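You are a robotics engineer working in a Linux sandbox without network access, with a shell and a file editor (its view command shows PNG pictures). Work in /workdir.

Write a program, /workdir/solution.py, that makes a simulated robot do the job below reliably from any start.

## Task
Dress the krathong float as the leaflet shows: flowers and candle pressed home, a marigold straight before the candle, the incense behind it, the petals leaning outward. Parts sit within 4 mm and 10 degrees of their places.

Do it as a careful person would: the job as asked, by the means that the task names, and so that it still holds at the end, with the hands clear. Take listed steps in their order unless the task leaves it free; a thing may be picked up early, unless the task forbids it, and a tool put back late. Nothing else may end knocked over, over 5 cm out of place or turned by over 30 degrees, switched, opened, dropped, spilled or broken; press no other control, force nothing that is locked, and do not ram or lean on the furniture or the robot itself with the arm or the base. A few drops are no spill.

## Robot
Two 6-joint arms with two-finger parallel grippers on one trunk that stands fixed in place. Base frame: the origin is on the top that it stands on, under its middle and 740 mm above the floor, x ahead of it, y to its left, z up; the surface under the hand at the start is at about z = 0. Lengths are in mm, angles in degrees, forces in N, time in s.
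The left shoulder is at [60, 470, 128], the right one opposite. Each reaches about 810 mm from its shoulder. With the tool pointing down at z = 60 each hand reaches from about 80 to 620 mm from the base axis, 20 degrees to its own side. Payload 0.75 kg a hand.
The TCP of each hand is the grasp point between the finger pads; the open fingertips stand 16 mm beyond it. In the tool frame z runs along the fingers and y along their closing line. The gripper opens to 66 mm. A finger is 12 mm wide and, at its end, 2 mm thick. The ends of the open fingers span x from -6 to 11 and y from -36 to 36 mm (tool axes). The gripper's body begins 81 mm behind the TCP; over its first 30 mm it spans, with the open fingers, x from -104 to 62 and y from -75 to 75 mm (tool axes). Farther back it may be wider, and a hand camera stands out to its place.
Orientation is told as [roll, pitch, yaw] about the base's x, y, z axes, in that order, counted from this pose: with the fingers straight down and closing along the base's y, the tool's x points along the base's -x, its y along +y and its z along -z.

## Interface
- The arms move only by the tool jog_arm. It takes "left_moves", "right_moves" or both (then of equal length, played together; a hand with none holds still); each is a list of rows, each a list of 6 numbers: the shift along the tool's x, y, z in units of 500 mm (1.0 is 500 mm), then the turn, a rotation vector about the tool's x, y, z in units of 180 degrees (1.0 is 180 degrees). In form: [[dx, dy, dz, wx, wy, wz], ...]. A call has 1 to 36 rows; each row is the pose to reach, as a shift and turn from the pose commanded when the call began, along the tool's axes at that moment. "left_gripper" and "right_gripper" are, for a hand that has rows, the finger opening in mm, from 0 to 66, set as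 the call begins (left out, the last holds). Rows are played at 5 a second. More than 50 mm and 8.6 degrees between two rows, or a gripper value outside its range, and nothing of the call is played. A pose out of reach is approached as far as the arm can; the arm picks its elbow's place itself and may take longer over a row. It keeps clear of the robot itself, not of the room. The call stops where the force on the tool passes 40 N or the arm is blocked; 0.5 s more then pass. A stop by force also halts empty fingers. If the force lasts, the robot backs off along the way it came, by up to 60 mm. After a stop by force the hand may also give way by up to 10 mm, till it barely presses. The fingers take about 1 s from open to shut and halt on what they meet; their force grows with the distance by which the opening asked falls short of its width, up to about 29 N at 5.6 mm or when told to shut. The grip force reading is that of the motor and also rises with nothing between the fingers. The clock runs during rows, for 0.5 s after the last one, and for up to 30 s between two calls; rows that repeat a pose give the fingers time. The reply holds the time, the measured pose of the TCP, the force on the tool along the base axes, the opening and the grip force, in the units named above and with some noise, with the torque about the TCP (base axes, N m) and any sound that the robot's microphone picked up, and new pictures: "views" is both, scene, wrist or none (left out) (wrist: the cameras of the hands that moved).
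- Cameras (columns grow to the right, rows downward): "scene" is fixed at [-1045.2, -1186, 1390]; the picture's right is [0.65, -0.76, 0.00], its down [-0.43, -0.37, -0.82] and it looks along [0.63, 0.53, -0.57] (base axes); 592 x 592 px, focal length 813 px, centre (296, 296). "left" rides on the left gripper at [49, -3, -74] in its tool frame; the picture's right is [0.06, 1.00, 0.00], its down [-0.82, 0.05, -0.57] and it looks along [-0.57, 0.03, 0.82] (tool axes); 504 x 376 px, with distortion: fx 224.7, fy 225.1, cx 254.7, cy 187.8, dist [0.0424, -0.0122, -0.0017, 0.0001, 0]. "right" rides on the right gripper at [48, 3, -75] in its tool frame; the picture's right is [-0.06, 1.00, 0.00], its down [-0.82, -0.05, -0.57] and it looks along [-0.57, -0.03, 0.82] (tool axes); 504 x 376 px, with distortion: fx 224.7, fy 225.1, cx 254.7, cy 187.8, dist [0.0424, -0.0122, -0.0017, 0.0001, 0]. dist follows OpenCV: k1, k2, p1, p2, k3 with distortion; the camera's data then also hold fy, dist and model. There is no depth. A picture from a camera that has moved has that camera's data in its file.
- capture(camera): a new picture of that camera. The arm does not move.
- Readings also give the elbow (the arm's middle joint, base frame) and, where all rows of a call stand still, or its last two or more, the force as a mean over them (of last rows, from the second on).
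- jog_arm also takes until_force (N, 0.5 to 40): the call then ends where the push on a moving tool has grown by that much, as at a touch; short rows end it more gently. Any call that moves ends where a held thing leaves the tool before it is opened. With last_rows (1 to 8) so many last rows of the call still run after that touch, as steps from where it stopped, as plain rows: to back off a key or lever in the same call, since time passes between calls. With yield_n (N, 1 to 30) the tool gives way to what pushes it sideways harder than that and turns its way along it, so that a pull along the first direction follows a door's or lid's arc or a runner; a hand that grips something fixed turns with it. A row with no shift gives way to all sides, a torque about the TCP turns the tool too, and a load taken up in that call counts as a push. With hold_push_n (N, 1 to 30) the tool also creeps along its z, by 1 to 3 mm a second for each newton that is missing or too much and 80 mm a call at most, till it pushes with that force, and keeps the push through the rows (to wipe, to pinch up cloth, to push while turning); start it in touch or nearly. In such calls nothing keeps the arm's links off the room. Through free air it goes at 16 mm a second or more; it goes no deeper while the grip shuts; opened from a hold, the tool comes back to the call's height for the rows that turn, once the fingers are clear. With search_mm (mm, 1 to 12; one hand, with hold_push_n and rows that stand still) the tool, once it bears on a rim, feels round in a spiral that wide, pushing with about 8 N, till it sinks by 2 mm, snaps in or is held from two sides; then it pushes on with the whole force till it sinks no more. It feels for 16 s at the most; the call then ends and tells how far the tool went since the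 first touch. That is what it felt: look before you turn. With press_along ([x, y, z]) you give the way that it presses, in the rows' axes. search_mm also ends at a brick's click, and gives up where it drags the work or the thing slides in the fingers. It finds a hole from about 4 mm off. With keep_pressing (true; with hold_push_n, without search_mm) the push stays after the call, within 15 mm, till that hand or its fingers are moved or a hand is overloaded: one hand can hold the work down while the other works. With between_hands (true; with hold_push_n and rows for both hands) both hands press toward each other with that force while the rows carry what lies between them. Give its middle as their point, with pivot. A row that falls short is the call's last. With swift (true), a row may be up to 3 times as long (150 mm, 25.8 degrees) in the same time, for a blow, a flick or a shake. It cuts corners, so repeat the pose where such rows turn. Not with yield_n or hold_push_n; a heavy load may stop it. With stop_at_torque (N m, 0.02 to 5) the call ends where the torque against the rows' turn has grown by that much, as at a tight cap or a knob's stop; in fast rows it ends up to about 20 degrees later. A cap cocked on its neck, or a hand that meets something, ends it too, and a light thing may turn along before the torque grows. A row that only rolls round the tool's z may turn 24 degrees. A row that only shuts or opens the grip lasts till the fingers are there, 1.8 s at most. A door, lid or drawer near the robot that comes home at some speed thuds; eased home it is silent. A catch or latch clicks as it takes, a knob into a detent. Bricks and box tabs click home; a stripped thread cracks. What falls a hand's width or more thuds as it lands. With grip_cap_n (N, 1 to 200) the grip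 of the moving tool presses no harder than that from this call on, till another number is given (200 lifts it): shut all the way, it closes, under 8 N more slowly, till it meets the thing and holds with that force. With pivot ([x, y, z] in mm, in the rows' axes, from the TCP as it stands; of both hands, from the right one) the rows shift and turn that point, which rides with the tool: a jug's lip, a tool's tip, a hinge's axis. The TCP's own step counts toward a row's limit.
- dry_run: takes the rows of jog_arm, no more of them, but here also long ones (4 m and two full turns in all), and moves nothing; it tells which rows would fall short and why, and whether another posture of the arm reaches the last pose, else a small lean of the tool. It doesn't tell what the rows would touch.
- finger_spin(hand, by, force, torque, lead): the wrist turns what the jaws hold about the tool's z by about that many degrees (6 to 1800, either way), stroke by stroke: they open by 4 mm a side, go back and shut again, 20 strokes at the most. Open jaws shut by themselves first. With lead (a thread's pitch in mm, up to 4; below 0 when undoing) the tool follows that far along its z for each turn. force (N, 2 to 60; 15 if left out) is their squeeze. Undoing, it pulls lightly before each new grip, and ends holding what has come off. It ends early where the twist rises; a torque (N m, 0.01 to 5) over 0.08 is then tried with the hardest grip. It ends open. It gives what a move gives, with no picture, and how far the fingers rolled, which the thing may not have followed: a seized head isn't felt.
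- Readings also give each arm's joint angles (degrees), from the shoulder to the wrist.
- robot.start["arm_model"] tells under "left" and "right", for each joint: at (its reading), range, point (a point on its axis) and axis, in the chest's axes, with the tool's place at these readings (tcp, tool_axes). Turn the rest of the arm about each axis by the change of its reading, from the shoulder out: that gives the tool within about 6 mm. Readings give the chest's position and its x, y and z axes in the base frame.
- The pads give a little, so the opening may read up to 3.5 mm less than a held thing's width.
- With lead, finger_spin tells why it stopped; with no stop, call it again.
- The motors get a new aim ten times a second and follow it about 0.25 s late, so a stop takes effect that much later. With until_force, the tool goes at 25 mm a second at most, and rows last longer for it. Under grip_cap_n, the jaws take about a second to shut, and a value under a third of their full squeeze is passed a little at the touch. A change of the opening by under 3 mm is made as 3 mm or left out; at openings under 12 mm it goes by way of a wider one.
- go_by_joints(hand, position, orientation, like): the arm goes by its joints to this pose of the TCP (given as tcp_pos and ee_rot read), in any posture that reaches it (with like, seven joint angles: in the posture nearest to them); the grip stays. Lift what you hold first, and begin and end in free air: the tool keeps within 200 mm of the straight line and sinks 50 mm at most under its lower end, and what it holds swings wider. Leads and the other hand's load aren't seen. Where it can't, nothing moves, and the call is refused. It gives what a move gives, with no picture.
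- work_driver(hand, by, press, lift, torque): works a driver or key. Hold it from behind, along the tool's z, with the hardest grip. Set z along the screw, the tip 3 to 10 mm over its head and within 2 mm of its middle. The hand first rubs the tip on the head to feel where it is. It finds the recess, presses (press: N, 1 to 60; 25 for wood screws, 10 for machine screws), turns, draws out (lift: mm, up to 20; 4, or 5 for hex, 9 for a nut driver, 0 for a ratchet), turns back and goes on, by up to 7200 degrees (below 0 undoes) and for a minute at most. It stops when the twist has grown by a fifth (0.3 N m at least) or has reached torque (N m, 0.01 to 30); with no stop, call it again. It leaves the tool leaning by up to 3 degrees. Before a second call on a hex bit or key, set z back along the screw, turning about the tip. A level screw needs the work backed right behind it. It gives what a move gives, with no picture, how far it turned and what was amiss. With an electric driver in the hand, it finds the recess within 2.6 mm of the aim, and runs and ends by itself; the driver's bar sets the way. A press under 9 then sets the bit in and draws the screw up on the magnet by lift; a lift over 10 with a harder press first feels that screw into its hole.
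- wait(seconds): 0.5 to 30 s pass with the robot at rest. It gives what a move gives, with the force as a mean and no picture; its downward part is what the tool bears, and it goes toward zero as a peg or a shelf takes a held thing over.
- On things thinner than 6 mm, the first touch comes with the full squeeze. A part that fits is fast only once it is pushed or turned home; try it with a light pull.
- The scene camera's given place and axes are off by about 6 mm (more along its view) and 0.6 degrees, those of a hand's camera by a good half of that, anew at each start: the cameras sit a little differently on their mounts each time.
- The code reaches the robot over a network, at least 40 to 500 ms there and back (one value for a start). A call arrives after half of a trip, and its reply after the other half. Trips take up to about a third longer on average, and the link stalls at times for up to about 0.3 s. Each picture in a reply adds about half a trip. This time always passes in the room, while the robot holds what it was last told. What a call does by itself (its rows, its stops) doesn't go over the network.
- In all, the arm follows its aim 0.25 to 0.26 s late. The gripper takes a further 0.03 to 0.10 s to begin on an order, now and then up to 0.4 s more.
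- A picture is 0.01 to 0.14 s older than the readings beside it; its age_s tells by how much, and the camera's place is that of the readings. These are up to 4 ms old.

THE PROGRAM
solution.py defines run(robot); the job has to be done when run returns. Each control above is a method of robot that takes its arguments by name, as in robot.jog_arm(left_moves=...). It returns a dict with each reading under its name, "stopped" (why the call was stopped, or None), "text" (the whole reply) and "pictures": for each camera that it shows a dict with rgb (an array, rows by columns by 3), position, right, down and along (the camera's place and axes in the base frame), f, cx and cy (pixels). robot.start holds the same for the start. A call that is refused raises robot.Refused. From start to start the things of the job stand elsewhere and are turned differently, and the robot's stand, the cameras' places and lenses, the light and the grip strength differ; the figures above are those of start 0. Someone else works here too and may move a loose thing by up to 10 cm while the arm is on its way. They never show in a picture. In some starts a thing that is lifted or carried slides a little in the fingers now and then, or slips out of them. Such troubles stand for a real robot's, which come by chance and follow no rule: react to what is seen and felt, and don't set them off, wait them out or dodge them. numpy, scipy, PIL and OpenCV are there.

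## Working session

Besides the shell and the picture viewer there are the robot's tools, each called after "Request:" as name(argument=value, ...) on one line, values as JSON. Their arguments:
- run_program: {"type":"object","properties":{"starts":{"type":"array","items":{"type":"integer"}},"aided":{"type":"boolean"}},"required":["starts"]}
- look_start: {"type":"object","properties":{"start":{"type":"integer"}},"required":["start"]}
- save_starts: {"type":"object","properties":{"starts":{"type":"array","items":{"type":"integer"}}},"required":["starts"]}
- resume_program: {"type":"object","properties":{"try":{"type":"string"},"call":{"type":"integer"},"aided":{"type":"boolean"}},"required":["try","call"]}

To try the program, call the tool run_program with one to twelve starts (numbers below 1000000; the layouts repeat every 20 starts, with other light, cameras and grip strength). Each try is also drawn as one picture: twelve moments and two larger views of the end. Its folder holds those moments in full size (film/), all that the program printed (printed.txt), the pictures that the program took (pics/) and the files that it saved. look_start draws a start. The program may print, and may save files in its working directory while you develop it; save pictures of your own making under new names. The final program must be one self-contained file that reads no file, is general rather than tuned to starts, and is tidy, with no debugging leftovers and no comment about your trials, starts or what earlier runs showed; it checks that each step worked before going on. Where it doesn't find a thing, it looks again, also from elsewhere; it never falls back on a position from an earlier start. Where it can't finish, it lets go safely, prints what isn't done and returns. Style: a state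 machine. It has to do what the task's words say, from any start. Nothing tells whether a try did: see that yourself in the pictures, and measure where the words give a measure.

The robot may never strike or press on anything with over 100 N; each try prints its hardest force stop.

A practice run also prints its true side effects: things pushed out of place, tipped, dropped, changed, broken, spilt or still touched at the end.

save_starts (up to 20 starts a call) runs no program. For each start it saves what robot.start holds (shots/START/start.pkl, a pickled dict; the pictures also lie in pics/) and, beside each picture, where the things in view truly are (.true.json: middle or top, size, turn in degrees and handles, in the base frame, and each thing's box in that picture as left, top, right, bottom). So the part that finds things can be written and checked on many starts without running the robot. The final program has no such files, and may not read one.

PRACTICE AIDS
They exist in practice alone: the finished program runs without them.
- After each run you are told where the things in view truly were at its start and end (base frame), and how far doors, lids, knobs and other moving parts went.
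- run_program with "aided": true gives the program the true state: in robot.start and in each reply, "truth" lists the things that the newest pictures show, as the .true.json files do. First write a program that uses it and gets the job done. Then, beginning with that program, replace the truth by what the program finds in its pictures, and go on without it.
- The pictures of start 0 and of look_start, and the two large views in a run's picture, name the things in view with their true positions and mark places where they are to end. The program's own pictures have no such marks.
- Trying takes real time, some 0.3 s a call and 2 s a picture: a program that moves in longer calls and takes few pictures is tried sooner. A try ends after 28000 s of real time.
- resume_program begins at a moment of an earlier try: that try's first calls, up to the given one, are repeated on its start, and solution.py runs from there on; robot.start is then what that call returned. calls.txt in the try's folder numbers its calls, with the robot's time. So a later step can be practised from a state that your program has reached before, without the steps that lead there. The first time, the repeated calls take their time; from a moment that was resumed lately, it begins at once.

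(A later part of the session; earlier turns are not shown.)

View /workdir/tmp/m0.jpg

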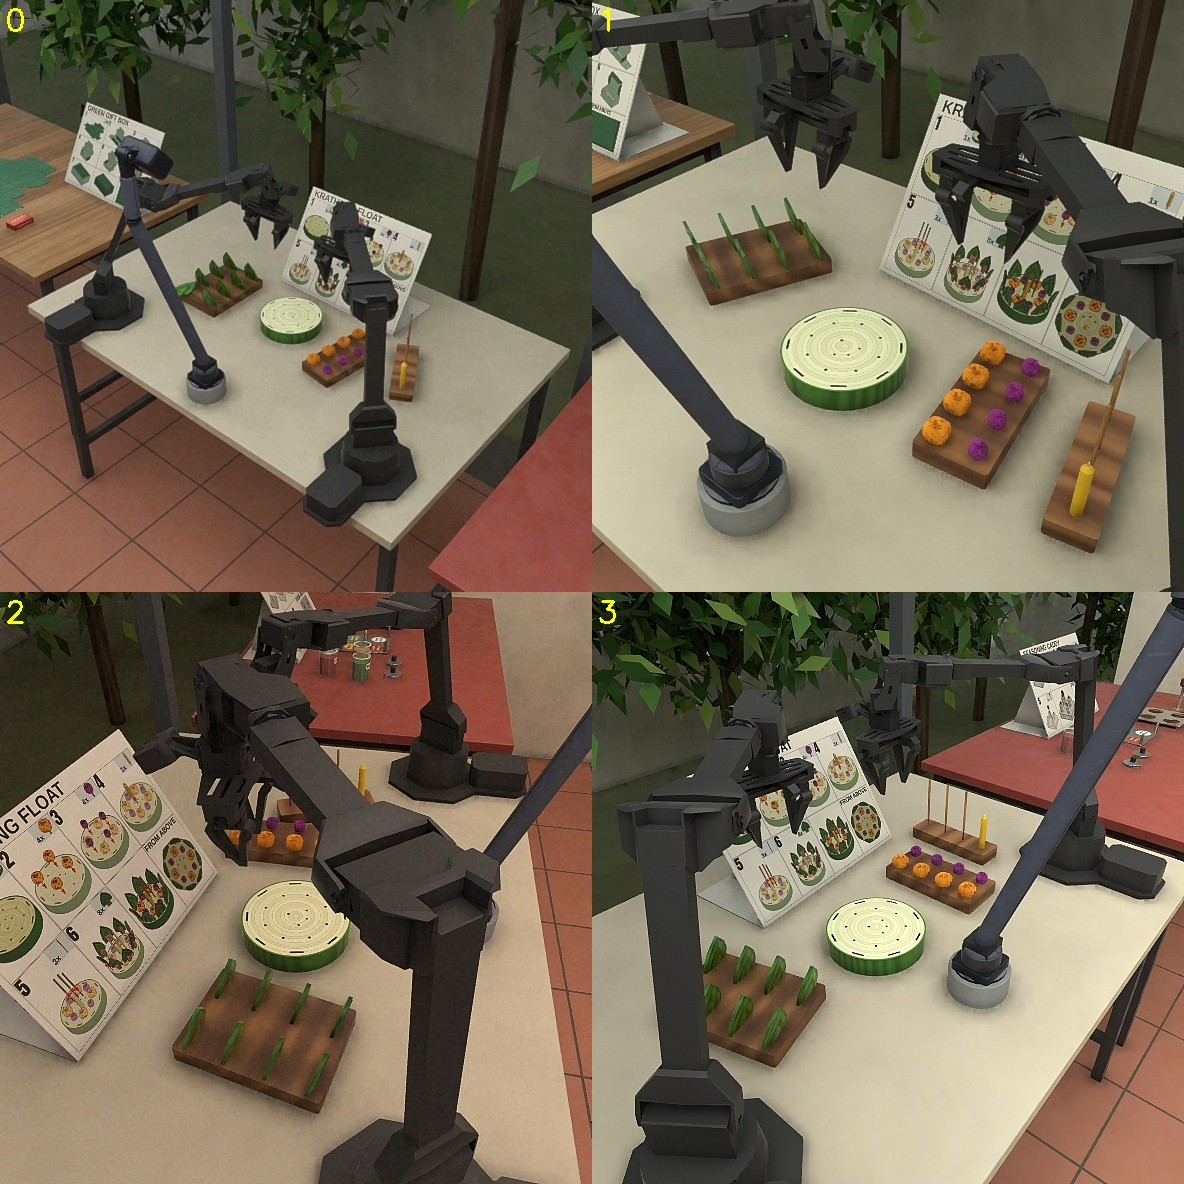

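View /workdir/tmp/m1.jpg

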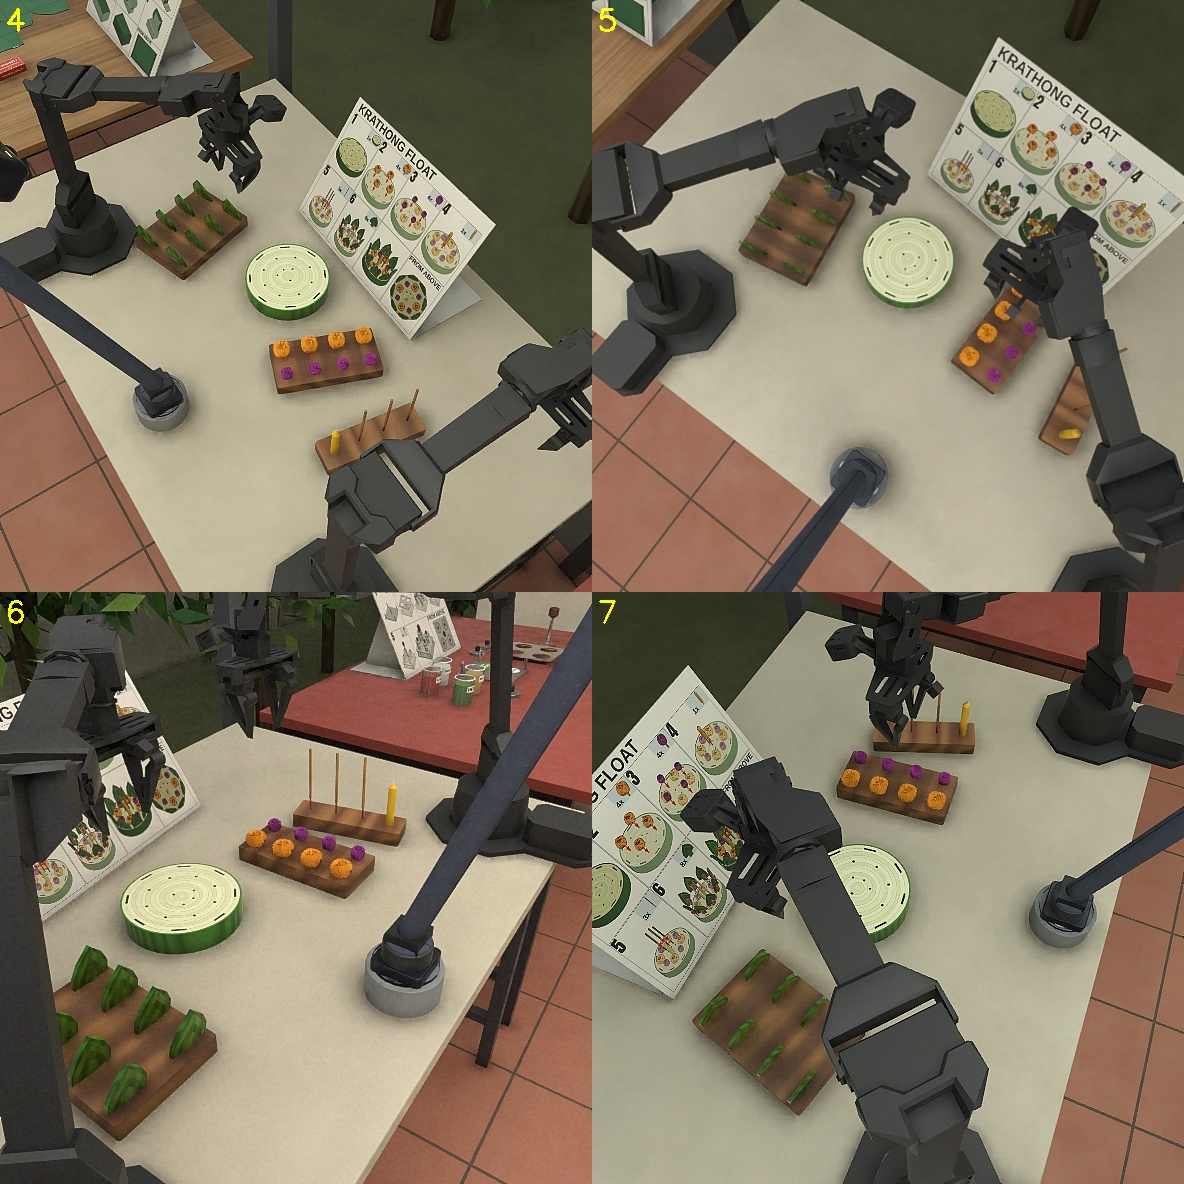

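View /workdir/tmp/m2.jpg

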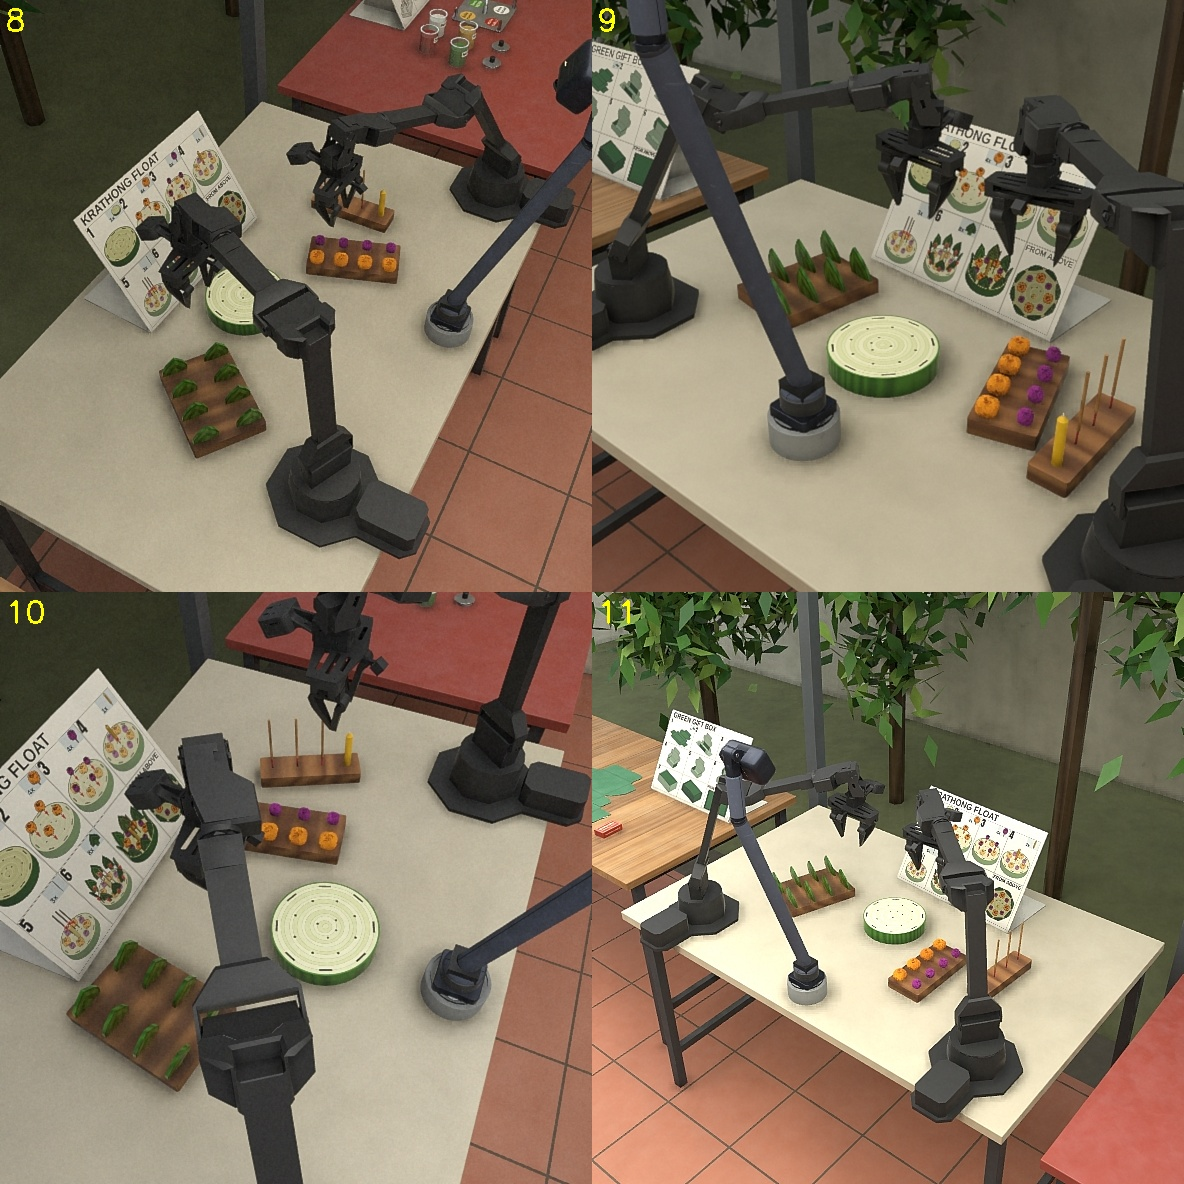

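View /workdir/tmp/m3.jpg

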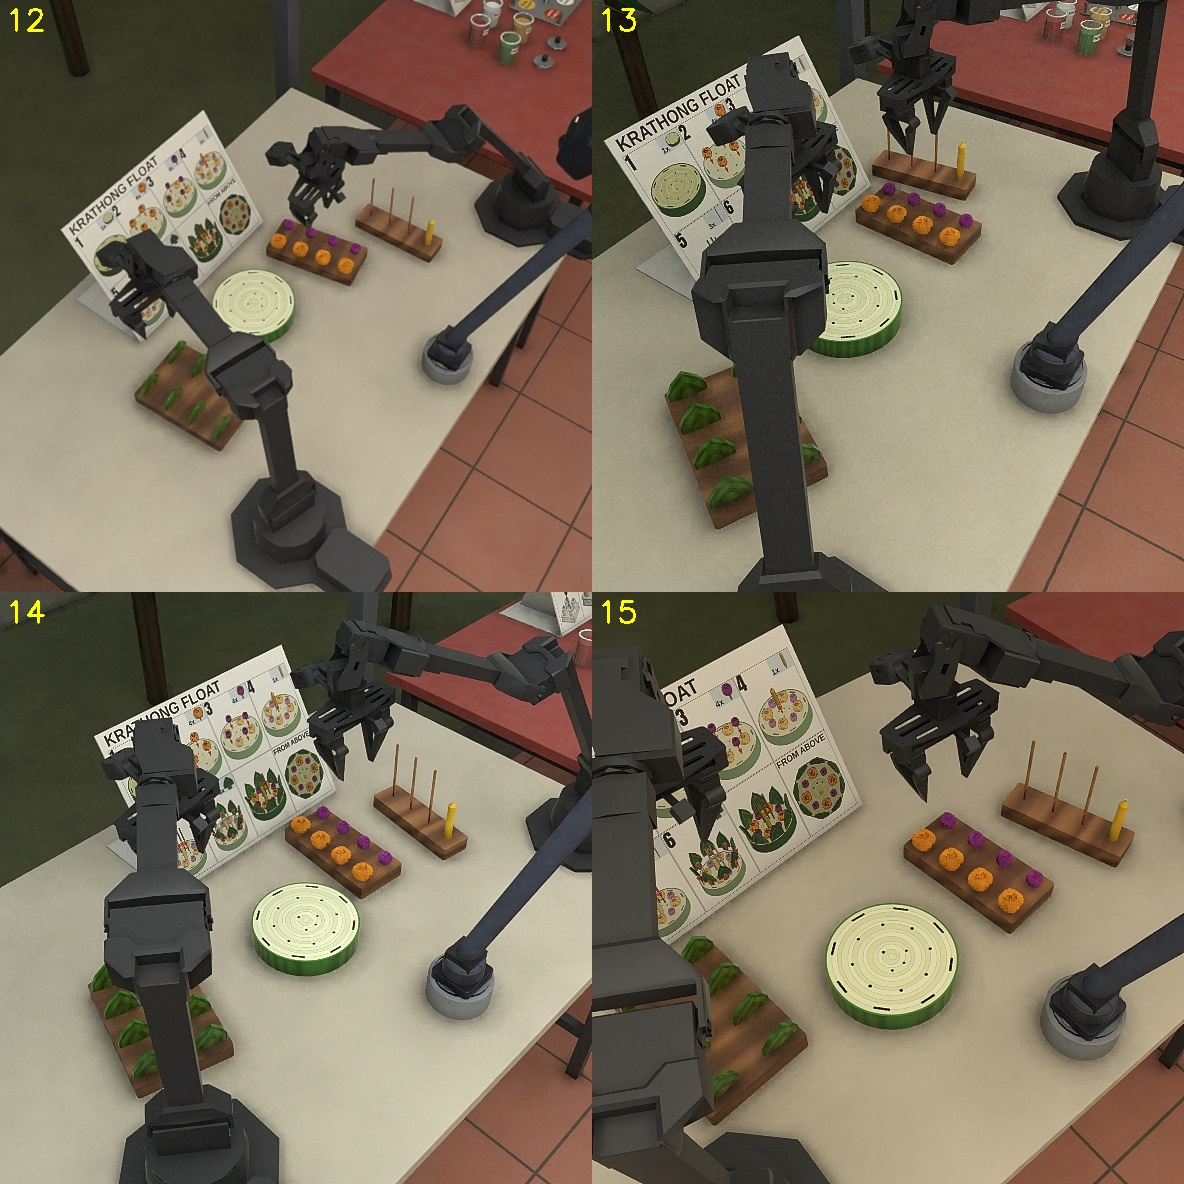

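View /workdir/tmp/m4.jpg

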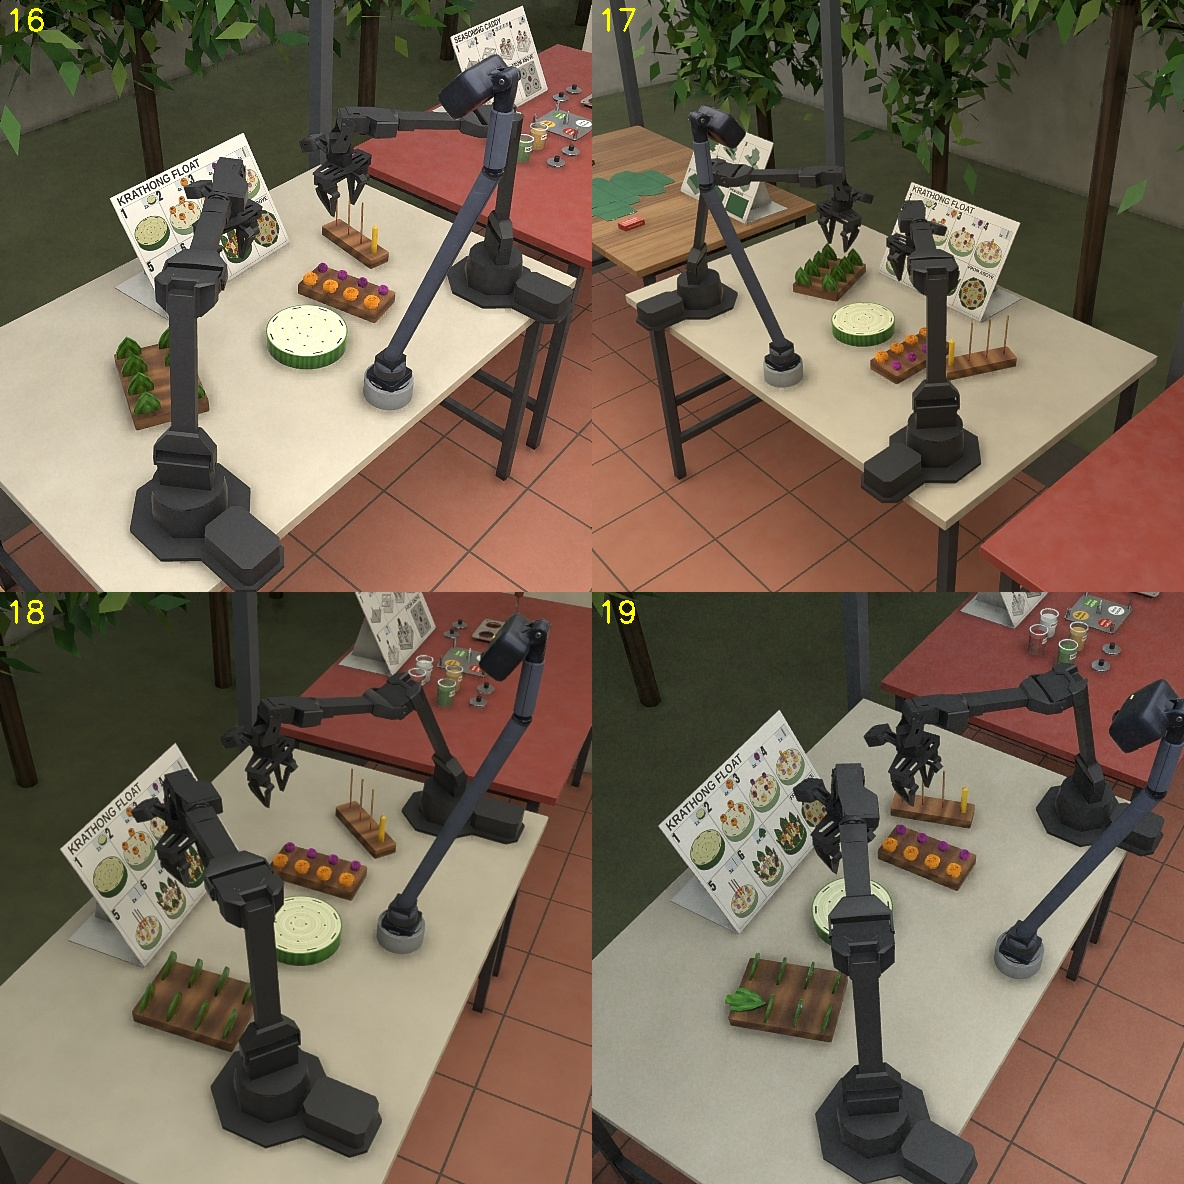

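```bash
cd /workdir; cat > tmp/tr.py <<'E'
import json,glob
from collections import defaultdict
for s in range(20):
    T={}
    for f in glob.glob(f'shots/{s}/pics/*.true.json'):
        for t in json.load(open(f))['things']:
            T[(t['name'],tuple(t['centre']))]=t
    G=defaultdict(list)
    for (n,c),t in T.items(): G[n].append(t)
    print('==',s)
    for n,l in G.items():
        print('  ',n[:14],len(l),l[0]['size'],'yaw',l[0]['yaw'],'z',l[0]['foot_top_z'],[tuple(int(v) for v in t['centre'][:2]) for t in (l[0],l[-1])],'tilt',max(t['tilt'] for t in l), [k for k in l[0] if k not in('name','centre','size','yaw','tilt','foot_top_z','box')] or '')
E
python3 tmp/tr.py
```

```text
== 0
   banana trunk s 1 [178.0, 178.0, 36.0] yaw -28.0 z [0.0, 36.0] [(354, 21), (354, 21)] tilt 0 
   folded leaf pe 8 [52.0, 19.0, 84.0] yaw 93.0 z [11.0, 46.0] [(256, 346), (418, 240)] tilt 79 
   incense stick 2 [5.0, 5.0, 140.0] yaw -61.0 z [4.0, 144.0] [(360, -359), (403, -335)] tilt 1 
   marigold flowe 3 [32.0, 32.0, 44.0] yaw -98.0 z [6.0, 50.0] [(241, -152), (350, -169)] tilt 0 
   globe amaranth 2 [22.0, 22.0, 42.0] yaw -98.0 z [6.0, 48.0] [(233, -207), (288, -215)] tilt 0 
== 1
   banana trunk s 1 [178.0, 178.0, 36.0] yaw 148.0 z [0.0, 36.0] [(243, 61), (243, 61)] tilt 0 
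   folded leaf pe 8 [52.0, 19.0, 84.0] yaw -115.0 z [8.0, 92.0] [(274, 422), (393, 267)] tilt 3 
   incense stick 3 [5.0, 5.0, 140.0] yaw -79.0 z [4.0, 144.0] [(252, -302), (350, -283)] tilt 1 
   marigold flowe 2 [32.0, 32.0, 44.0] yaw -83.0 z [6.0, 50.0] [(194, -130), (249, -123)] tilt 0 
   globe amaranth 2 [22.0, 22.0, 42.0] yaw -83.0 z [6.0, 48.0] [(201, -184), (256, -177)] tilt 0 
== 2
   banana trunk s 1 [178.0, 178.0, 36.0] yaw 80.0 z [0.0, 36.0] [(270, 68), (270, 68)] tilt 0 
   folded leaf pe 8 [52.0, 19.0, 84.0] yaw -101.0 z [8.0, 92.0] [(181, 343), (336, 222)] tilt 3 
   incense stick 3 [5.0, 5.0, 140.0] yaw -67.0 z [4.0, 144.0] [(259, -296), (351, -257)] tilt 1 
   marigold flowe 3 [32.0, 32.0, 44.0] yaw -89.0 z [6.0, 50.0] [(258, -122), (368, -120)] tilt 0 
   globe amaranth 1 [22.0, 22.0, 42.0] yaw -89.0 z [6.0, 48.0] [(314, -176), (314, -176)] tilt 0 
== 3
   banana trunk s 1 [178.0, 178.0, 36.0] yaw 131.0 z [0.0, 36.0] [(201, 23), (201, 23)] tilt 0 
   folded leaf pe 8 [52.0, 19.0, 84.0] yaw -73.0 z [8.0, 92.0] [(147, 294), (340, 258)] tilt 3 
   incense stick 3 [5.0, 5.0, 140.0] yaw -91.0 z [4.0, 144.0] [(269, -354), (369, -356)] tilt 1 
   marigold flowe 2 [32.0, 32.0, 44.0] yaw -89.0 z [6.0, 50.0] [(141, -176), (196, -175)] tilt 0 
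   globe amaranth 2 [22.0, 22.0, 42.0] yaw -89.0 z [6.0, 48.0] [(141, -231), (196, -230)] tilt 0 
== 4
   banana trunk s 1 [178.0, 178.0, 36.0] yaw -7.0 z [0.0, 36.0] [(357, 110), (357, 110)] tilt 0 
   folded leaf pe 8 [52.0, 19.0, 84.0] yaw -73.0 z [8.0, 92.0] [(154, 364), (347, 327)] tilt 3 
   incense stick 3 [5.0, 5.0, 140.0] yaw -100.0 z [4.0, 144.0] [(262, -271), (361, -288)] tilt 1 
   marigold flowe 2 [32.0, 32.0, 44.0] yaw -113.0 z [6.0, 50.0] [(248, -35), (298, -56)] tilt 0 
   globe amaranth 2 [22.0, 22.0, 42.0] yaw -113.0 z [6.0, 48.0] [(226, -86), (277, -107)] tilt 0 
== 5
   banana trunk s 1 [178.0, 178.0, 36.0] yaw 167.0 z [0.0, 36.0] [(375, 156), (375, 156)] tilt 0 
   folded leaf pe 8 [52.0, 19.0, 84.0] yaw -82.0 z [8.0, 92.0] [(217, 412), (402, 348)] tilt 3 
   incense stick 3 [5.0, 5.0, 140.0] yaw -85.0 z [4.0, 144.0] [(314, -248), (414, -240)] tilt 1 
   marigold flowe 2 [32.0, 32.0, 44.0] yaw -94.0 z [6.0, 50.0] [(283, -42), (338, -45)] tilt 0 
   globe amaranth 2 [22.0, 22.0, 42.0] yaw -94.0 z [6.0, 48.0] [(279, -97), (334, -100)] tilt 0 
== 6
   banana trunk s 1 [178.0, 178.0, 36.0] yaw 107.0 z [0.0, 36.0] [(344, 40), (344, 40)] tilt 0 
   folded leaf pe 8 [52.0, 19.0, 84.0] yaw -93.0 z [8.0, 92.0] [(152, 329), (321, 230)] tilt 3 
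   incense stick 3 [5.0, 5.0, 140.0] yaw -78.0 z [4.0, 144.0] [(243, -327), (341, -306)] tilt 1 
   marigold flowe 2 [32.0, 32.0, 44.0] yaw -89.0 z [6.0, 50.0] [(183, -152), (238, -151)] tilt 0 
   globe amaranth 2 [22.0, 22.0, 42.0] yaw -89.0 z [6.0, 48.0] [(184, -207), (239, -206)] tilt 0 
== 7
   banana trunk s 1 [178.0, 178.0, 36.0] yaw 166.0 z [0.0, 36.0] [(326, 93), (326, 93)] tilt 0 
   folded leaf pe 7 [52.0, 19.0, 84.0] yaw -105.0 z [8.0, 92.0] [(258, 414), (403, 282)] tilt 3 
   incense stick 2 [5.0, 5.0, 140.0] yaw -69.0 z [4.0, 144.0] [(335, -301), (381, -283)] tilt 1 
   marigold flowe 3 [32.0, 32.0, 44.0] yaw -85.0 z [6.0, 50.0] [(271, -130), (380, -121)] tilt 0 
   globe amaranth 3 [22.0, 22.0, 42.0] yaw -85.0 z [6.0, 48.0] [(275, -185), (385, -176)] tilt 0 
== 8
   banana trunk s 1 [178.0, 178.0, 36.0] yaw -173.0 z [0.0, 36.0] [(422, 145), (422, 145)] tilt 0 
   folded leaf pe 8 [52.0, 19.0, 84.0] yaw -126.0 z [8.0, 92.0] [(299, 496), (386, 320)] tilt 3 
   incense stick 3 [5.0, 5.0, 140.0] yaw -89.0 z [4.0, 144.0] [(319, -236), (419, -235)] tilt 1 
   marigold flowe 2 [32.0, 32.0, 44.0] yaw -70.0 z [6.0, 50.0] [(179, -83), (231, -65)] tilt 0 
   globe amaranth 2 [22.0, 22.0, 42.0] yaw -70.0 z [6.0, 48.0] [(197, -135), (249, -117)] tilt 0 
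== 9
   banana trunk s 1 [178.0, 178.0, 36.0] yaw 23.0 z [0.0, 36.0] [(207, 30), (207, 30)] tilt 0 
   folded leaf pe 7 [52.0, 19.0, 84.0] yaw -101.0 z [8.0, 92.0] [(186, 245), (357, 213)] tilt 3 
   incense stick 3 [5.0, 5.0, 140.0] yaw -91.0 z [4.0, 144.0] [(201, -312), (301, -313)] tilt 1 
   marigold flowe 3 [32.0, 32.0, 44.0] yaw -74.0 z [6.0, 50.0] [(179, -183), (285, -153)] tilt 0 
   globe amaranth 2 [22.0, 22.0, 42.0] yaw -74.0 z [6.0, 48.0] [(194, -236), (247, -221)] tilt 0 
== 10
   banana trunk s 1 [178.0, 178.0, 36.0] yaw 89.0 z [0.0, 36.0] [(222, -13), (222, -13)] tilt 0 
   folded leaf pe 8 [52.0, 19.0, 84.0] yaw -99.0 z [8.0, 92.0] [(328, 276), (486, 161)] tilt 3 
   incense stick 3 [5.0, 5.0, 140.0] yaw -63.0 z [4.0, 144.0] [(368, -369), (458, -323)] tilt 1 
   marigold flowe 2 [32.0, 32.0, 44.0] yaw -79.0 z [6.0, 50.0] [(282, -180), (336, -170)] tilt 0 
   globe amaranth 2 [22.0, 22.0, 42.0] yaw -79.0 z [6.0, 48.0] [(293, -234), (347, -223)] tilt 0 
== 11
   banana trunk s 1 [178.0, 178.0, 36.0] yaw -77.0 z [0.0, 36.0] [(365, 4), (365, 4)] tilt 0 
   folded leaf pe 8 [52.0, 19.0, 84.0] yaw -109.0 z [8.0, 92.0] [(261, 366), (395, 223)] tilt 3 
   incense stick 3 [5.0, 5.0, 140.0] yaw -96.0 z [4.0, 144.0] [(323, -354), (423, -364)] tilt 1 
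   marigold flowe 2 [32.0, 32.0, 44.0] yaw -92.0 z [6.0, 50.0] [(167, -167), (222, -170)] tilt 0 
   globe amaranth 2 [22.0, 22.0, 42.0] yaw -92.0 z [6.0, 48.0] [(165, -222), (220, -225)] tilt 0 
== 12
   banana trunk s 1 [178.0, 178.0, 36.0] yaw 151.0 z [0.0, 36.0] [(404, 121), (404, 121)] tilt 0 
   folded leaf pe 6 [52.0, 19.0, 84.0] yaw -87.0 z [8.0, 92.0] [(269, 394), (447, 313)] tilt 3 
   incense stick 3 [5.0, 5.0, 140.0] yaw -89.0 z [4.0, 144.0] [(237, -242), (337, -241)] tilt 1 
   marigold flowe 3 [32.0, 32.0, 44.0] yaw -80.0 z [6.0, 50.0] [(296, -73), (404, -54)] tilt 0 
   globe amaranth 3 [22.0, 22.0, 42.0] yaw -80.0 z [6.0, 48.0] [(305, -127), (414, -108)] tilt 0 
== 13
   banana trunk s 1 [178.0, 178.0, 36.0] yaw -29.0 z [0.0, 36.0] [(321, 42), (321, 42)] tilt 0 
   folded leaf pe 8 [52.0, 19.0, 84.0] yaw -118.0 z [8.0, 92.0] [(239, 386), (350, 225)] tilt 3 
   incense stick 3 [5.0, 5.0, 140.0] yaw -83.0 z [4.0, 144.0] [(385, -346), (484, -334)] tilt 1 
   marigold flowe 2 [32.0, 32.0, 44.0] yaw -92.0 z [6.0, 50.0] [(257, -175), (312, -177)] tilt 0 
   globe amaranth 2 [22.0, 22.0, 42.0] yaw -92.0 z [6.0, 48.0] [(255, -230), (310, -232)] tilt 0 
== 14
   banana trunk s 1 [178.0, 178.0, 36.0] yaw 104.0 z [0.0, 36.0] [(255, 78), (255, 78)] tilt 0 
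   folded leaf pe 8 [52.0, 19.0, 84.0] yaw -106.0 z [8.0, 92.0] [(205, 431), (347, 296)] tilt 3 
   incense stick 3 [5.0, 5.0, 140.0] yaw -99.0 z [4.0, 144.0] [(275, -270), (374, -285)] tilt 1 
   marigold flowe 2 [32.0, 32.0, 44.0] yaw -95.0 z [6.0, 50.0] [(264, -72), (319, -77)] tilt 0 
   globe amaranth 2 [22.0, 22.0, 42.0] yaw -95.0 z [6.0, 48.0] [(260, -127), (315, -132)] tilt 0 
== 15
   banana trunk s 1 [178.0, 178.0, 36.0] yaw 109.0 z [0.0, 36.0] [(216, 136), (216, 136)] tilt 0 
   folded leaf pe 8 [52.0, 19.0, 84.0] yaw -84.0 z [8.0, 92.0] [(194, 407), (377, 337)] tilt 3 
   incense stick 3 [5.0, 5.0, 140.0] yaw -73.0 z [4.0, 144.0] [(225, -247), (321, -217)] tilt 1 
   marigold flowe 2 [32.0, 32.0, 44.0] yaw -83.0 z [6.0, 50.0] [(182, -50), (237, -43)] tilt 0 
   globe amaranth 2 [22.0, 22.0, 42.0] yaw -83.0 z [6.0, 48.0] [(189, -104), (243, -98)] tilt 0 
== 16
   banana trunk s 1 [178.0, 178.0, 36.0] yaw -7.0 z [0.0, 36.0] [(230, -2), (230, -2)] tilt 0 
   folded leaf pe 8 [52.0, 19.0, 84.0] yaw -115.0 z [8.0, 92.0] [(284, 389), (404, 234)] tilt 3 
   incense stick 3 [5.0, 5.0, 140.0] yaw -100.0 z [4.0, 144.0] [(377, -355), (476, -372)] tilt 1 
   marigold flowe 2 [32.0, 32.0, 44.0] yaw -79.0 z [6.0, 50.0] [(190, -173), (244, -163)] tilt 0 
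   globe amaranth 2 [22.0, 22.0, 42.0] yaw -79.0 z [6.0, 48.0] [(200, -227), (254, -217)] tilt 0 
== 17
   banana trunk s 1 [178.0, 178.0, 36.0] yaw -117.0 z [0.0, 36.0] [(299, 20), (299, 20)] tilt 0 
   folded leaf pe 8 [52.0, 19.0, 84.0] yaw -68.0 z [8.0, 92.0] [(312, 302), (507, 284)] tilt 3 
   incense stick 3 [5.0, 5.0, 140.0] yaw -115.0 z [4.0, 144.0] [(363, -314), (453, -357)] tilt 1 
   marigold flowe 2 [32.0, 32.0, 44.0] yaw -90.0 z [6.0, 50.0] [(203, -153), (258, -153)] tilt 0 
   globe amaranth 2 [22.0, 22.0, 42.0] yaw -90.0 z [6.0, 48.0] [(203, -208), (258, -208)] tilt 0 
== 18
   banana trunk s 1 [178.0, 178.0, 36.0] yaw -69.0 z [0.0, 36.0] [(193, 91), (193, 91)] tilt 0 
   folded leaf pe 8 [52.0, 19.0, 84.0] yaw -84.0 z [8.0, 92.0] [(182, 396), (364, 324)] tilt 3 
   incense stick 3 [5.0, 5.0, 140.0] yaw -127.0 z [4.0, 144.0] [(192, -291), (272, -351)] tilt 1 
   marigold flowe 2 [32.0, 32.0, 44.0] yaw -88.0 z [6.0, 50.0] [(162, -81), (217, -79)] tilt 0 
   globe amaranth 2 [22.0, 22.0, 42.0] yaw -88.0 z [6.0, 48.0] [(165, -136), (220, -134)] tilt 0 
== 19
   banana trunk s 1 [178.0, 178.0, 36.0] yaw -121.0 z [0.0, 36.0] [(360, 90), (360, 90)] tilt 0 
   folded leaf pe 8 [52.0, 19.0, 84.0] yaw -69.0 z [8.0, 92.0] [(244, 347), (438, 326)] tilt 79 
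   incense stick 2 [5.0, 5.0, 140.0] yaw -71.0 z [4.0, 144.0] [(350, -291), (397, -275)] tilt 1 
   marigold flowe 3 [32.0, 32.0, 44.0] yaw -87.0 z [6.0, 50.0] [(223, -119), (332, -113)] tilt 0 
   globe amaranth 2 [22.0, 22.0, 42.0] yaw -87.0 z [6.0, 48.0] [(226, -174), (280, -171)] tilt 0 
```

```bash
cd /workdir; cat > lib0.py <<'E'
import numpy as np, pickle, json
from scipy.spatial.transform import Rotation as Rot
R0=np.diag([-1.,1,-1])
def rpy(r,p,y): return Rot.from_euler('xyz',[r,p,y],degrees=True).as_matrix()@R0
def to_rpy(R): return Rot.from_matrix(R@R0).as_euler('xyz',degrees=True)
class Arm:
    def __init__(s,robot,side):
        s.robot=robot; s.side=side; s.read(robot.start); s.cp=s.p.copy(); s.cR=s.R.copy()
    def read(s,r):
        s.last=r
        s.p=np.array(r[s.side+'_tcp_pos'],float); s.R=rpy(*r[s.side+'_ee_rot'])
        s.f=np.array(r[s.side+'_contact_force']); s.w=r[s.side+'_width']; s.gf=r[s.side+'_finger_force']; s.q=r[s.side+'_joint angles']
    def rows(s,p,R,step=30,astep=7,hold=0):
        d=s.cR.T@(np.array(p,float)-s.cp); w=Rot.from_matrix(s.cR.T@R).as_rotvec(degrees=True)
        n=int(max(1,np.ceil(np.linalg.norm(d)/step),np.ceil(np.linalg.norm(w)/astep)))
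        rows=[list(d*k/n/500)+list(w*k/n/180) for k in range(1,n+1)]
        return rows+[rows[-1]]*hold
    def go(s,p,R=None,step=30,hold=1,grip=None,tag='',**kw):
        R=s.cR if R is None else R
        a={s.side+'_moves':[[float(v) for v in r] for r in s.rows(p,R,step,hold=hold)]}
        if grip is not None: a[s.side+'_gripper']=grip
        r=s.robot.jog_arm(**a,**kw); s.read(r)
        s.cp=np.array(p,float); s.cR=R
        print(tag,s.side,'t',r['clock'],'cmd',s.cp.round(1),to_rpy(s.cR).round(1),'err',(s.p-s.cp).round(1),Rot.from_matrix(s.R@s.cR.T).as_rotvec(degrees=True).round(1),'f',s.f,'w',s.w,s.gf,'q',s.q,r['stopped'])
        return r
E
cat > solution.py <<'E'
import sys; sys.path.insert(0,'/workdir')
from lib0 import *
def run(robot):
    import os; print(os.getcwd(), os.listdir('.'))
    L=Arm(robot,'left'); R=Arm(robot,'right')
    log=[]
    def shot(a,*args,**kw):
        r=a.go(*args,views='wrist',**kw); log.append(r); return r
    L.go([300,330,260],rpy(0,0,0))
    r=shot(R,[400,-60,230],rpy(0,-25,0)); print(r['text'])
    shot(R,[420,60,220],rpy(0,-25,0))
    shot(R,[420,-20,130],rpy(0,-25,0))
    shot(R,[420,90,130],rpy(0,-25,0))
    shot(R,[330,61,130],rpy(0,0,0))
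    shot(R,[270,61,90],rpy(0,0,0))
    shot(R,[300,61,100],rpy(0,25,0))
    R.go([300,-100,200],rpy(0,0,0))
    shot(R,[150,-130,90],rpy(0,0,0))
    shot(R,[140,-150,200],rpy(0,0,0))
    shot(L,[250,300,130],rpy(0,0,-25))
    shot(L,[200,330,130],rpy(0,0,-25))
    shot(L,[300,200,130],rpy(0,0,65))
    pickle.dump(log,open('log.pkl','wb'))
E
```

```text
(no output)
```

Request:
run_program(starts=[1], aided=true)

```text
start 1: the program ran to its end; ended at 25 s after 14 calls; force stops 0; side effects: none; picture: runs/003_start1/film.png
truly, at the start (base frame, mm): banana trunk slice middle [243.0, 61.0, 18.0], turned 148.0 degrees; folded leaf petal middle [274.0, 422.0, 50.0], turned -115.0 degrees; folded leaf petal middle [236.0, 340.0, 50.0], turned -115.0 degrees; folded leaf petal middle [326.0, 397.0, 50.0], turned -115.0 degrees; folded leaf petal middle [288.0, 316.0, 50.0], turned -115.0 degrees; folded leaf petal middle [379.0, 373.0, 50.0], turned -115.0 degrees; folded leaf petal middle [341.0, 291.0, 50.0], turned -115.0 degrees; folded leaf petal middle [431.0, 348.0, 50.0], turned -115.0 degrees; folded leaf petal middle [393.0, 267.0, 50.0], turned -115.0 degrees; incense stick middle [252.0, -302.0, 74.0], turned -79.0 degrees; incense stick middle [301.0, -293.0, 74.0], turned -79.0 degrees; incense stick middle [350.0, -283.0, 74.0], turned -79.0 degrees; marigold flower middle [194.0, -130.0, 28.0], turned -83.0 degrees; globe amaranth flower middle [201.0, -184.0, 27.0], turned -83.0 degrees; marigold flower middle [249.0, -123.0, 28.0], turned -83.0 degrees; globe amaranth flower middle [256.0, -177.0, 27.0], turned -83.0 degrees
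truly, at the end (base frame, mm): banana trunk slice middle [243.0, 61.0, 18.0], turned 148.0 degrees; folded leaf petal middle [274.0, 422.0, 50.0], turned -115.0 degrees; folded leaf petal middle [236.0, 340.0, 50.0], turned -115.0 degrees; folded leaf petal middle [326.0, 397.0, 50.0], turned -115.0 degrees; folded leaf petal middle [288.0, 316.0, 50.0], turned -115.0 degrees; folded leaf petal middle [379.0, 373.0, 50.0], turned -115.0 degrees; folded leaf petal middle [341.0, 291.0, 50.0], turned -115.0 degrees; folded leaf petal middle [431.0, 348.0, 50.0], turned -115.0 degrees; folded leaf petal middle [393.0, 267.0, 50.0], turned -115.0 degrees; incense stick middle [252.0, -302.0, 74.0], turned -79.0 degrees; incense stick middle [301.0, -293.0, 74.0], turned -79.0 degrees; incense stick middle [350.0, -283.0, 74.0], turned -79.0 degrees; marigold flower middle [194.0, -130.0, 28.0], turned -83.0 degrees; globe amaranth flower middle [201.0, -184.0, 27.0], turned -83.0 degrees; marigold flower middle [249.0, -123.0, 28.0], turned -83.0 degrees; globe amaranth flower middle [256.0, -177.0, 27.0], turned -83.0 degrees
ft_elbow: [43.0, 480.0, 433.1]
right_tcp_pos: [401.0, -63.8, 230.9]
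right_ee_rot: [-0.3, -24.6, 0.4]
right_contact_force: [-0.8, -2.7, -0.7]
right_ft_torque: [-0.09, 0.11, 0.07]
right_width: 65.9
right_finger_force: 0.1
right_joint angles: [57.6, 25.9, 0.0, 56.4, -20.7, 84.5, 56.8]
right_elbow: [159.2, -314.1, 372.0]
right joints allow a turn about the tool's z of: [110.0, -230.0]
chest position: [0.0, -0.0, 128.1]
chest axes: [[1.0, 0.0, 0.0], [0.0, 1.0, 0.0], [0.0, 0.0, 1.0]]
 right t 4.8 cmd [420.  60. 220.] [  0. -25.   0.] err [-10.3 -63.9   6.9] [ 0.1  0.2 -0.1] f [-2.6 -5.2 -0.7] w 65.9 0.0 q [60.3, 48.9, 0.0, 15.8, -21.8, 101.5, 53.3] None
 right t 6.7 cmd [420. -20. 130.] [  0. -25.   0.] err [-13.  -61.4   1.4] [-0.5  0.6  0.3] f [4.6 8.1 0. ] w 65.9 0.0 q [55.8, 24.3, 0.0, 77.9, -22.2, 65.5, 62.4] None
 right t 8.3 cmd [420.  90. 130.] [  0. -25.   0.] err [-10.3 -67.6   5.9] [-0.  -0.1 -0.4] f [ -6.8 -11.8  -2. ] w 65.9 0.2 q [61.7, 47.4, 0.0, 37.0, -22.1, 83.8, 62.1] None
 right t 9.9 cmd [330.  61. 130.] [0. 0. 0.] err [-12.4 -62.1  -1.7] [-0.8  0.  -0.2] f [ 5.9 10.7  0.6] w 65.9 0.0 q [61.3, 39.7, 0.0, 48.8, -0.3, 92.1, 61.4] None
 right t 11.3 cmd [270.  61.  90.] [0. 0. 0.] err [-10.7 -65.9  -1.6] [-0.8 -0.   0.1] f [ 5.1  8.5 -0.6] w 65.9 0.0 q [66.9, 33.3, 0.0, 67.9, -0.3, 79.7, 66.8] None
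 right t 12.9 cmd [300.  61. 100.] [ 0. 25.  0.] err [-12.4 -64.3   8.2] [-0.1 -0.3 -0.1] f [-7.4 -8.7 -1.4] w 65.9 0.0 q [56.3, 47.4, 0.0, 42.1, 21.0, 103.9, 59.0] None
 right t 15.1 cmd [ 300. -100.  200.] [0. 0. 0.] err [-12.4 -63.4   4.5] [-0.1  0.1  0. ] f [3.7 5.7 1.7] w 65.9 0.1 q [53.4, 4.5, 0.0, 89.0, 0.1, 86.7, 53.3] None
 right t 17.3 cmd [ 150. -130.   90.] [0. 0. 0.] err [ -8.3 -63.6   7. ] [ 0.  -0.5  0.3] f [1.6 4.3 0.2] w 65.9 0.0 q [73.9, -7.4, 0.0, 124.4, -0.5, 62.8, 73.8] None
 right t 18.9 cmd [ 140. -150.  200.] [0. 0. 0.] err [ -8.3 -66.9   2.6] [-0.5 -0.5  0.3] f [ 0.7  0.1 -3. ] w 65.9 0.1 q [74.6, -17.7, 0.0, 113.3, -0.5, 84.7, 74.4] None
 left t 20.7 cmd [250. 300. 130.] [  0.   0. -25.] err [4.1 1.3 1.8] [-0.7 -0.4  0.9] f [-0.2  0.2  1.5] w 65.9 0.1 q [40.7, -16.4, 0.0, 126.1, 0.3, 69.6, 16.4] None
 left t 21.9 cmd [200. 330. 130.] [  0.   0. -25.] err [ 4.3  1.7 -2.5] [-0.7 -0.2  0.3] f [ 3.8 -2.2  0.5] w 65.9 0.1 q [43.5, -27.8, 0.0, 136.0, 0.3, 71.2, 18.6] None
 left t 25.3 cmd [300. 200. 130.] [ 0.  0. 65.] err [0.5 3.2 1.1] [-0.3  0.1  0.2] f [-1.8  4.1 -0.7] w 65.9 0.0 q [47.8, 2.7, 0.0, 105.5, 0.3, 71.6, 112.8] None
```

```bash
cd /workdir; ls runs/003_start1 runs/003_start1/pics runs/003_start1/film; head -8 runs/003_start1/printed.txt; cat runs/003_start1/calls.txt | cut -c1-200; python3 -c "
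import pickle
L=pickle.load(open('runs/003_start1/log.pkl','rb'))
print(L[1]['text']); print(L[1].keys()); print(L[4]['truth'])"
```

```text
runs/003_start1:
calls.txt
film
film.png
log.pkl
pics
printed.txt
solution.py

runs/003_start1/film:
00_0s.png
01_0s.png
02_7s.png
03_7s.png
04_13s.png
05_13s.png
06_19s.png
07_19s.png
08_25s.png
09_25s.png
10_25s.png
11_25s.png

runs/003_start1/pics:
000_left.json
000_left.png
000_right.json
000_right.png
000_scene.json
000_scene.png
002_right.json
002_right.png
003_right.json
003_right.png
004_right.json
004_right.png
006_right.json
006_right.png
007_right.json
007_right.png
008_right.json
008_right.png
009_right.json
009_right.png
012_right.json
012_right.png
013_right.json
013_right.png
015_left.json
015_left.png
016_left.json
016_left.png
017_left.json
017_left.png
/workdir/runs/003_start1 ['.link', 'solution.py', 'printed.txt', 'pics']
 left t 2.0 cmd [300. 330. 260.] [0. 0. 0.] err [ 0.1 -1.9 -0.1] [-0.2  0.2  0.1] f [ 3.4 -4.1  2.8] w 65.9 0.0 q [30.4, -14.9, 0.0, 99.9, 0.3, 95.1, 30.4] None
 right t 3.5 cmd [400. -60. 230.] [  0. -25.   0.] err [ 1.  -3.8  0.9] [-0.3  0.4  0.3] f [-0.8 -2.7 -0.7] w 65.9 0.1 q [57.6, 25.9, 0.0, 56.4, -20.7, 84.5, 56.8] None
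clock: 3.5
left_tcp_pos: [300.0, 328.3, 259.7]
left_ee_rot: [-0.2, 0.2, 0.1]
left_contact_force: [2.5, -3.1, 2.1]
left_ft_torque: [0.04, 0.05, 0.08]
1 2.0 s jog_arm
2 3.5 s jog_arm
3 4.8 s jog_arm
4 6.7 s jog_arm
5 8.3 s jog_arm
6 9.9 s jog_arm
7 11.3 s jog_arm
8 12.9 s jog_arm
9 15.1 s jog_arm
10 17.3 s jog_arm
11 18.9 s jog_arm
12 20.7 s jog_arm
13 21.9 s jog_arm
14 25.3 s jog_arm
clock: 4.8
left_tcp_pos: [299.9, 328.4, 259.7]
left_ee_rot: [-0.2, 0.2, 0.1]
left_contact_force: [2.8, -3.3, 2.3]
left_ft_torque: [0.02, 0.06, 0.08]
left_width: 65.9
left_finger_force: 0.0
left_joint angles: [30.3, -15.0, 0.0, 99.9, 0.3, 95.1, 30.4]
left_elbow: [43.0, 480.0, 433.1]
right_tcp_pos: [409.7, -3.9, 226.9]
right_ee_rot: [0.1, -24.8, -0.1]
right_contact_force: [-2.6, -5.2, -0.7]
right_ft_torque: [0.13, 0.0, -0.04]
right_width: 65.9
right_finger_force: 0.0
right_joint angles: [60.3, 48.9, 0.0, 15.8, -21.8, 101.5, 53.3]
right_elbow: [191.9, -239.9, 280.0]
right hand out of reach, approached as far as the arm can: row 3 (row 3: the arm is stretched; short by 17.0 mm and 0.0 degrees)
right joints allow a turn about the tool's z of: [120.0, -220.0]
chest position: [0.0, -0.0, 128.1]
chest axes: [[1.0, 0.0, 0.0], [0.0, 1.0, 0.0], [0.0, 0.0, 1.0]]
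dict_keys(['stopped', 'text', 'clock', 'left_tcp_pos', 'left_ee_rot', 'left_contact_force', 'left_ft_torque', 'left_width', 'left_finger_force', 'left_joint angles', 'left_elbow', 'right_tcp_pos', 'right_ee_rot', 'right_contact_force', 'right_ft_torque', 'right_width', 'right_finger_force', 'right_joint angles', 'right_elbow', 'right hand out of reach, approached as far as the arm can', "right joints allow a turn about the tool's z of", 'chest position', 'chest axes', 'truth', 'pictures'])
[{'name': 'banana trunk slice', 'centre': [243.0, 61.0, 18.0], 'size': [178.0, 178.0, 36.0], 'yaw': 148.0, 'tilt': 0, 'foot_top_z': [0.0, 36.0]}, {'name': 'folded leaf petal', 'centre': [274.0, 422.0, 50.0], 'size': [52.0, 19.0, 84.0], 'yaw': -115.0, 'tilt': 3, 'foot_top_z': [8.0, 92.0]}, {'name': 'folded leaf petal', 'centre': [236.0, 340.0, 50.0], 'size': [52.0, 19.0, 84.0], 'yaw': -115.0, 'tilt': 3, 'foot_top_z': [8.0, 92.0]}, {'name': 'folded leaf petal', 'centre': [326.0, 397.0, 50.0], 'size': [52.0, 19.0, 84.0], 'yaw': -115.0, 'tilt': 3, 'foot_top_z': [8.0, 92.0]}, {'name': 'folded leaf petal', 'centre': [288.0, 316.0, 50.0], 'size': [52.0, 19.0, 84.0], 'yaw': -115.0, 'tilt': 3, 'foot_top_z': [8.0, 92.0]}, {'name': 'folded leaf petal', 'centre': [379.0, 373.0, 50.0], 'size': [52.0, 19.0, 84.0], 'yaw': -115.0, 'tilt': 3, 'foot_top_z': [8.0, 92.0]}, {'name': 'folded leaf petal', 'centre': [341.0, 291.0, 50.0], 'size': [52.0, 19.0, 84.0], 'yaw': -115.0, 'tilt': 3, 'foot_top_z': [8.0, 92.0]}, {'name': 'folded leaf petal', 'centre': [431.0, 348.0, 50.0], 'size': [52.0, 19.0, 84.0], 'yaw': -115.0, 'tilt': 3, 'foot_top_z': [7.0, 92.0]}, {'name': 'folded leaf petal', 'centre': [393.0, 267.0, 50.0], 'size': [52.0, 19.0, 84.0], 'yaw': -115.0, 'tilt': 3, 'foot_top_z': [7.0, 92.0]}, {'name':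 'incense stick', 'centre': [252.0, -302.0, 74.0], 'size': [5.0, 5.0, 140.0], 'yaw': -79.0, 'tilt': 1, 'foot_top_z': [4.0, 144.0]}, {'name': 'incense stick', 'centre': [301.0, -293.0, 74.0], 'size': [5.0, 5.0, 140.0], 'yaw': -79.0, 'tilt': 1, 'foot_top_z': [4.0, 144.0]}, {'name': 'incense stick', 'centre': [350.0, -283.0, 74.0], 'size': [5.0, 5.0, 140.0], 'yaw': -79.0, 'tilt': 1, 'foot_top_z': [4.0, 144.0]}, {'name': 'marigold flower', 'centre': [194.0, -130.0, 28.0], 'size': [32.0, 32.0, 44.0], 'yaw': -83.0, 'tilt': 0, 'foot_top_z': [6.0, 50.0]}, {'name': 'globe amaranth flower', 'centre': [201.0, -184.0, 27.0], 'size': [22.0, 22.0, 42.0], 'yaw': -83.0, 'tilt': 0, 'foot_top_z': [6.0, 48.0]}, {'name': 'marigold flower', 'centre': [249.0, -123.0, 28.0], 'size': [32.0, 32.0, 44.0], 'yaw': -83.0, 'tilt': 0, 'foot_top_z': [6.0, 50.0]}, {'name': 'globe amaranth flower', 'centre': [256.0, -177.0, 27.0], 'size': [22.0, 22.0, 42.0], 'yaw': -83.0, 'tilt': 0, 'foot_top_z': [6.0, 48.0]}]
```

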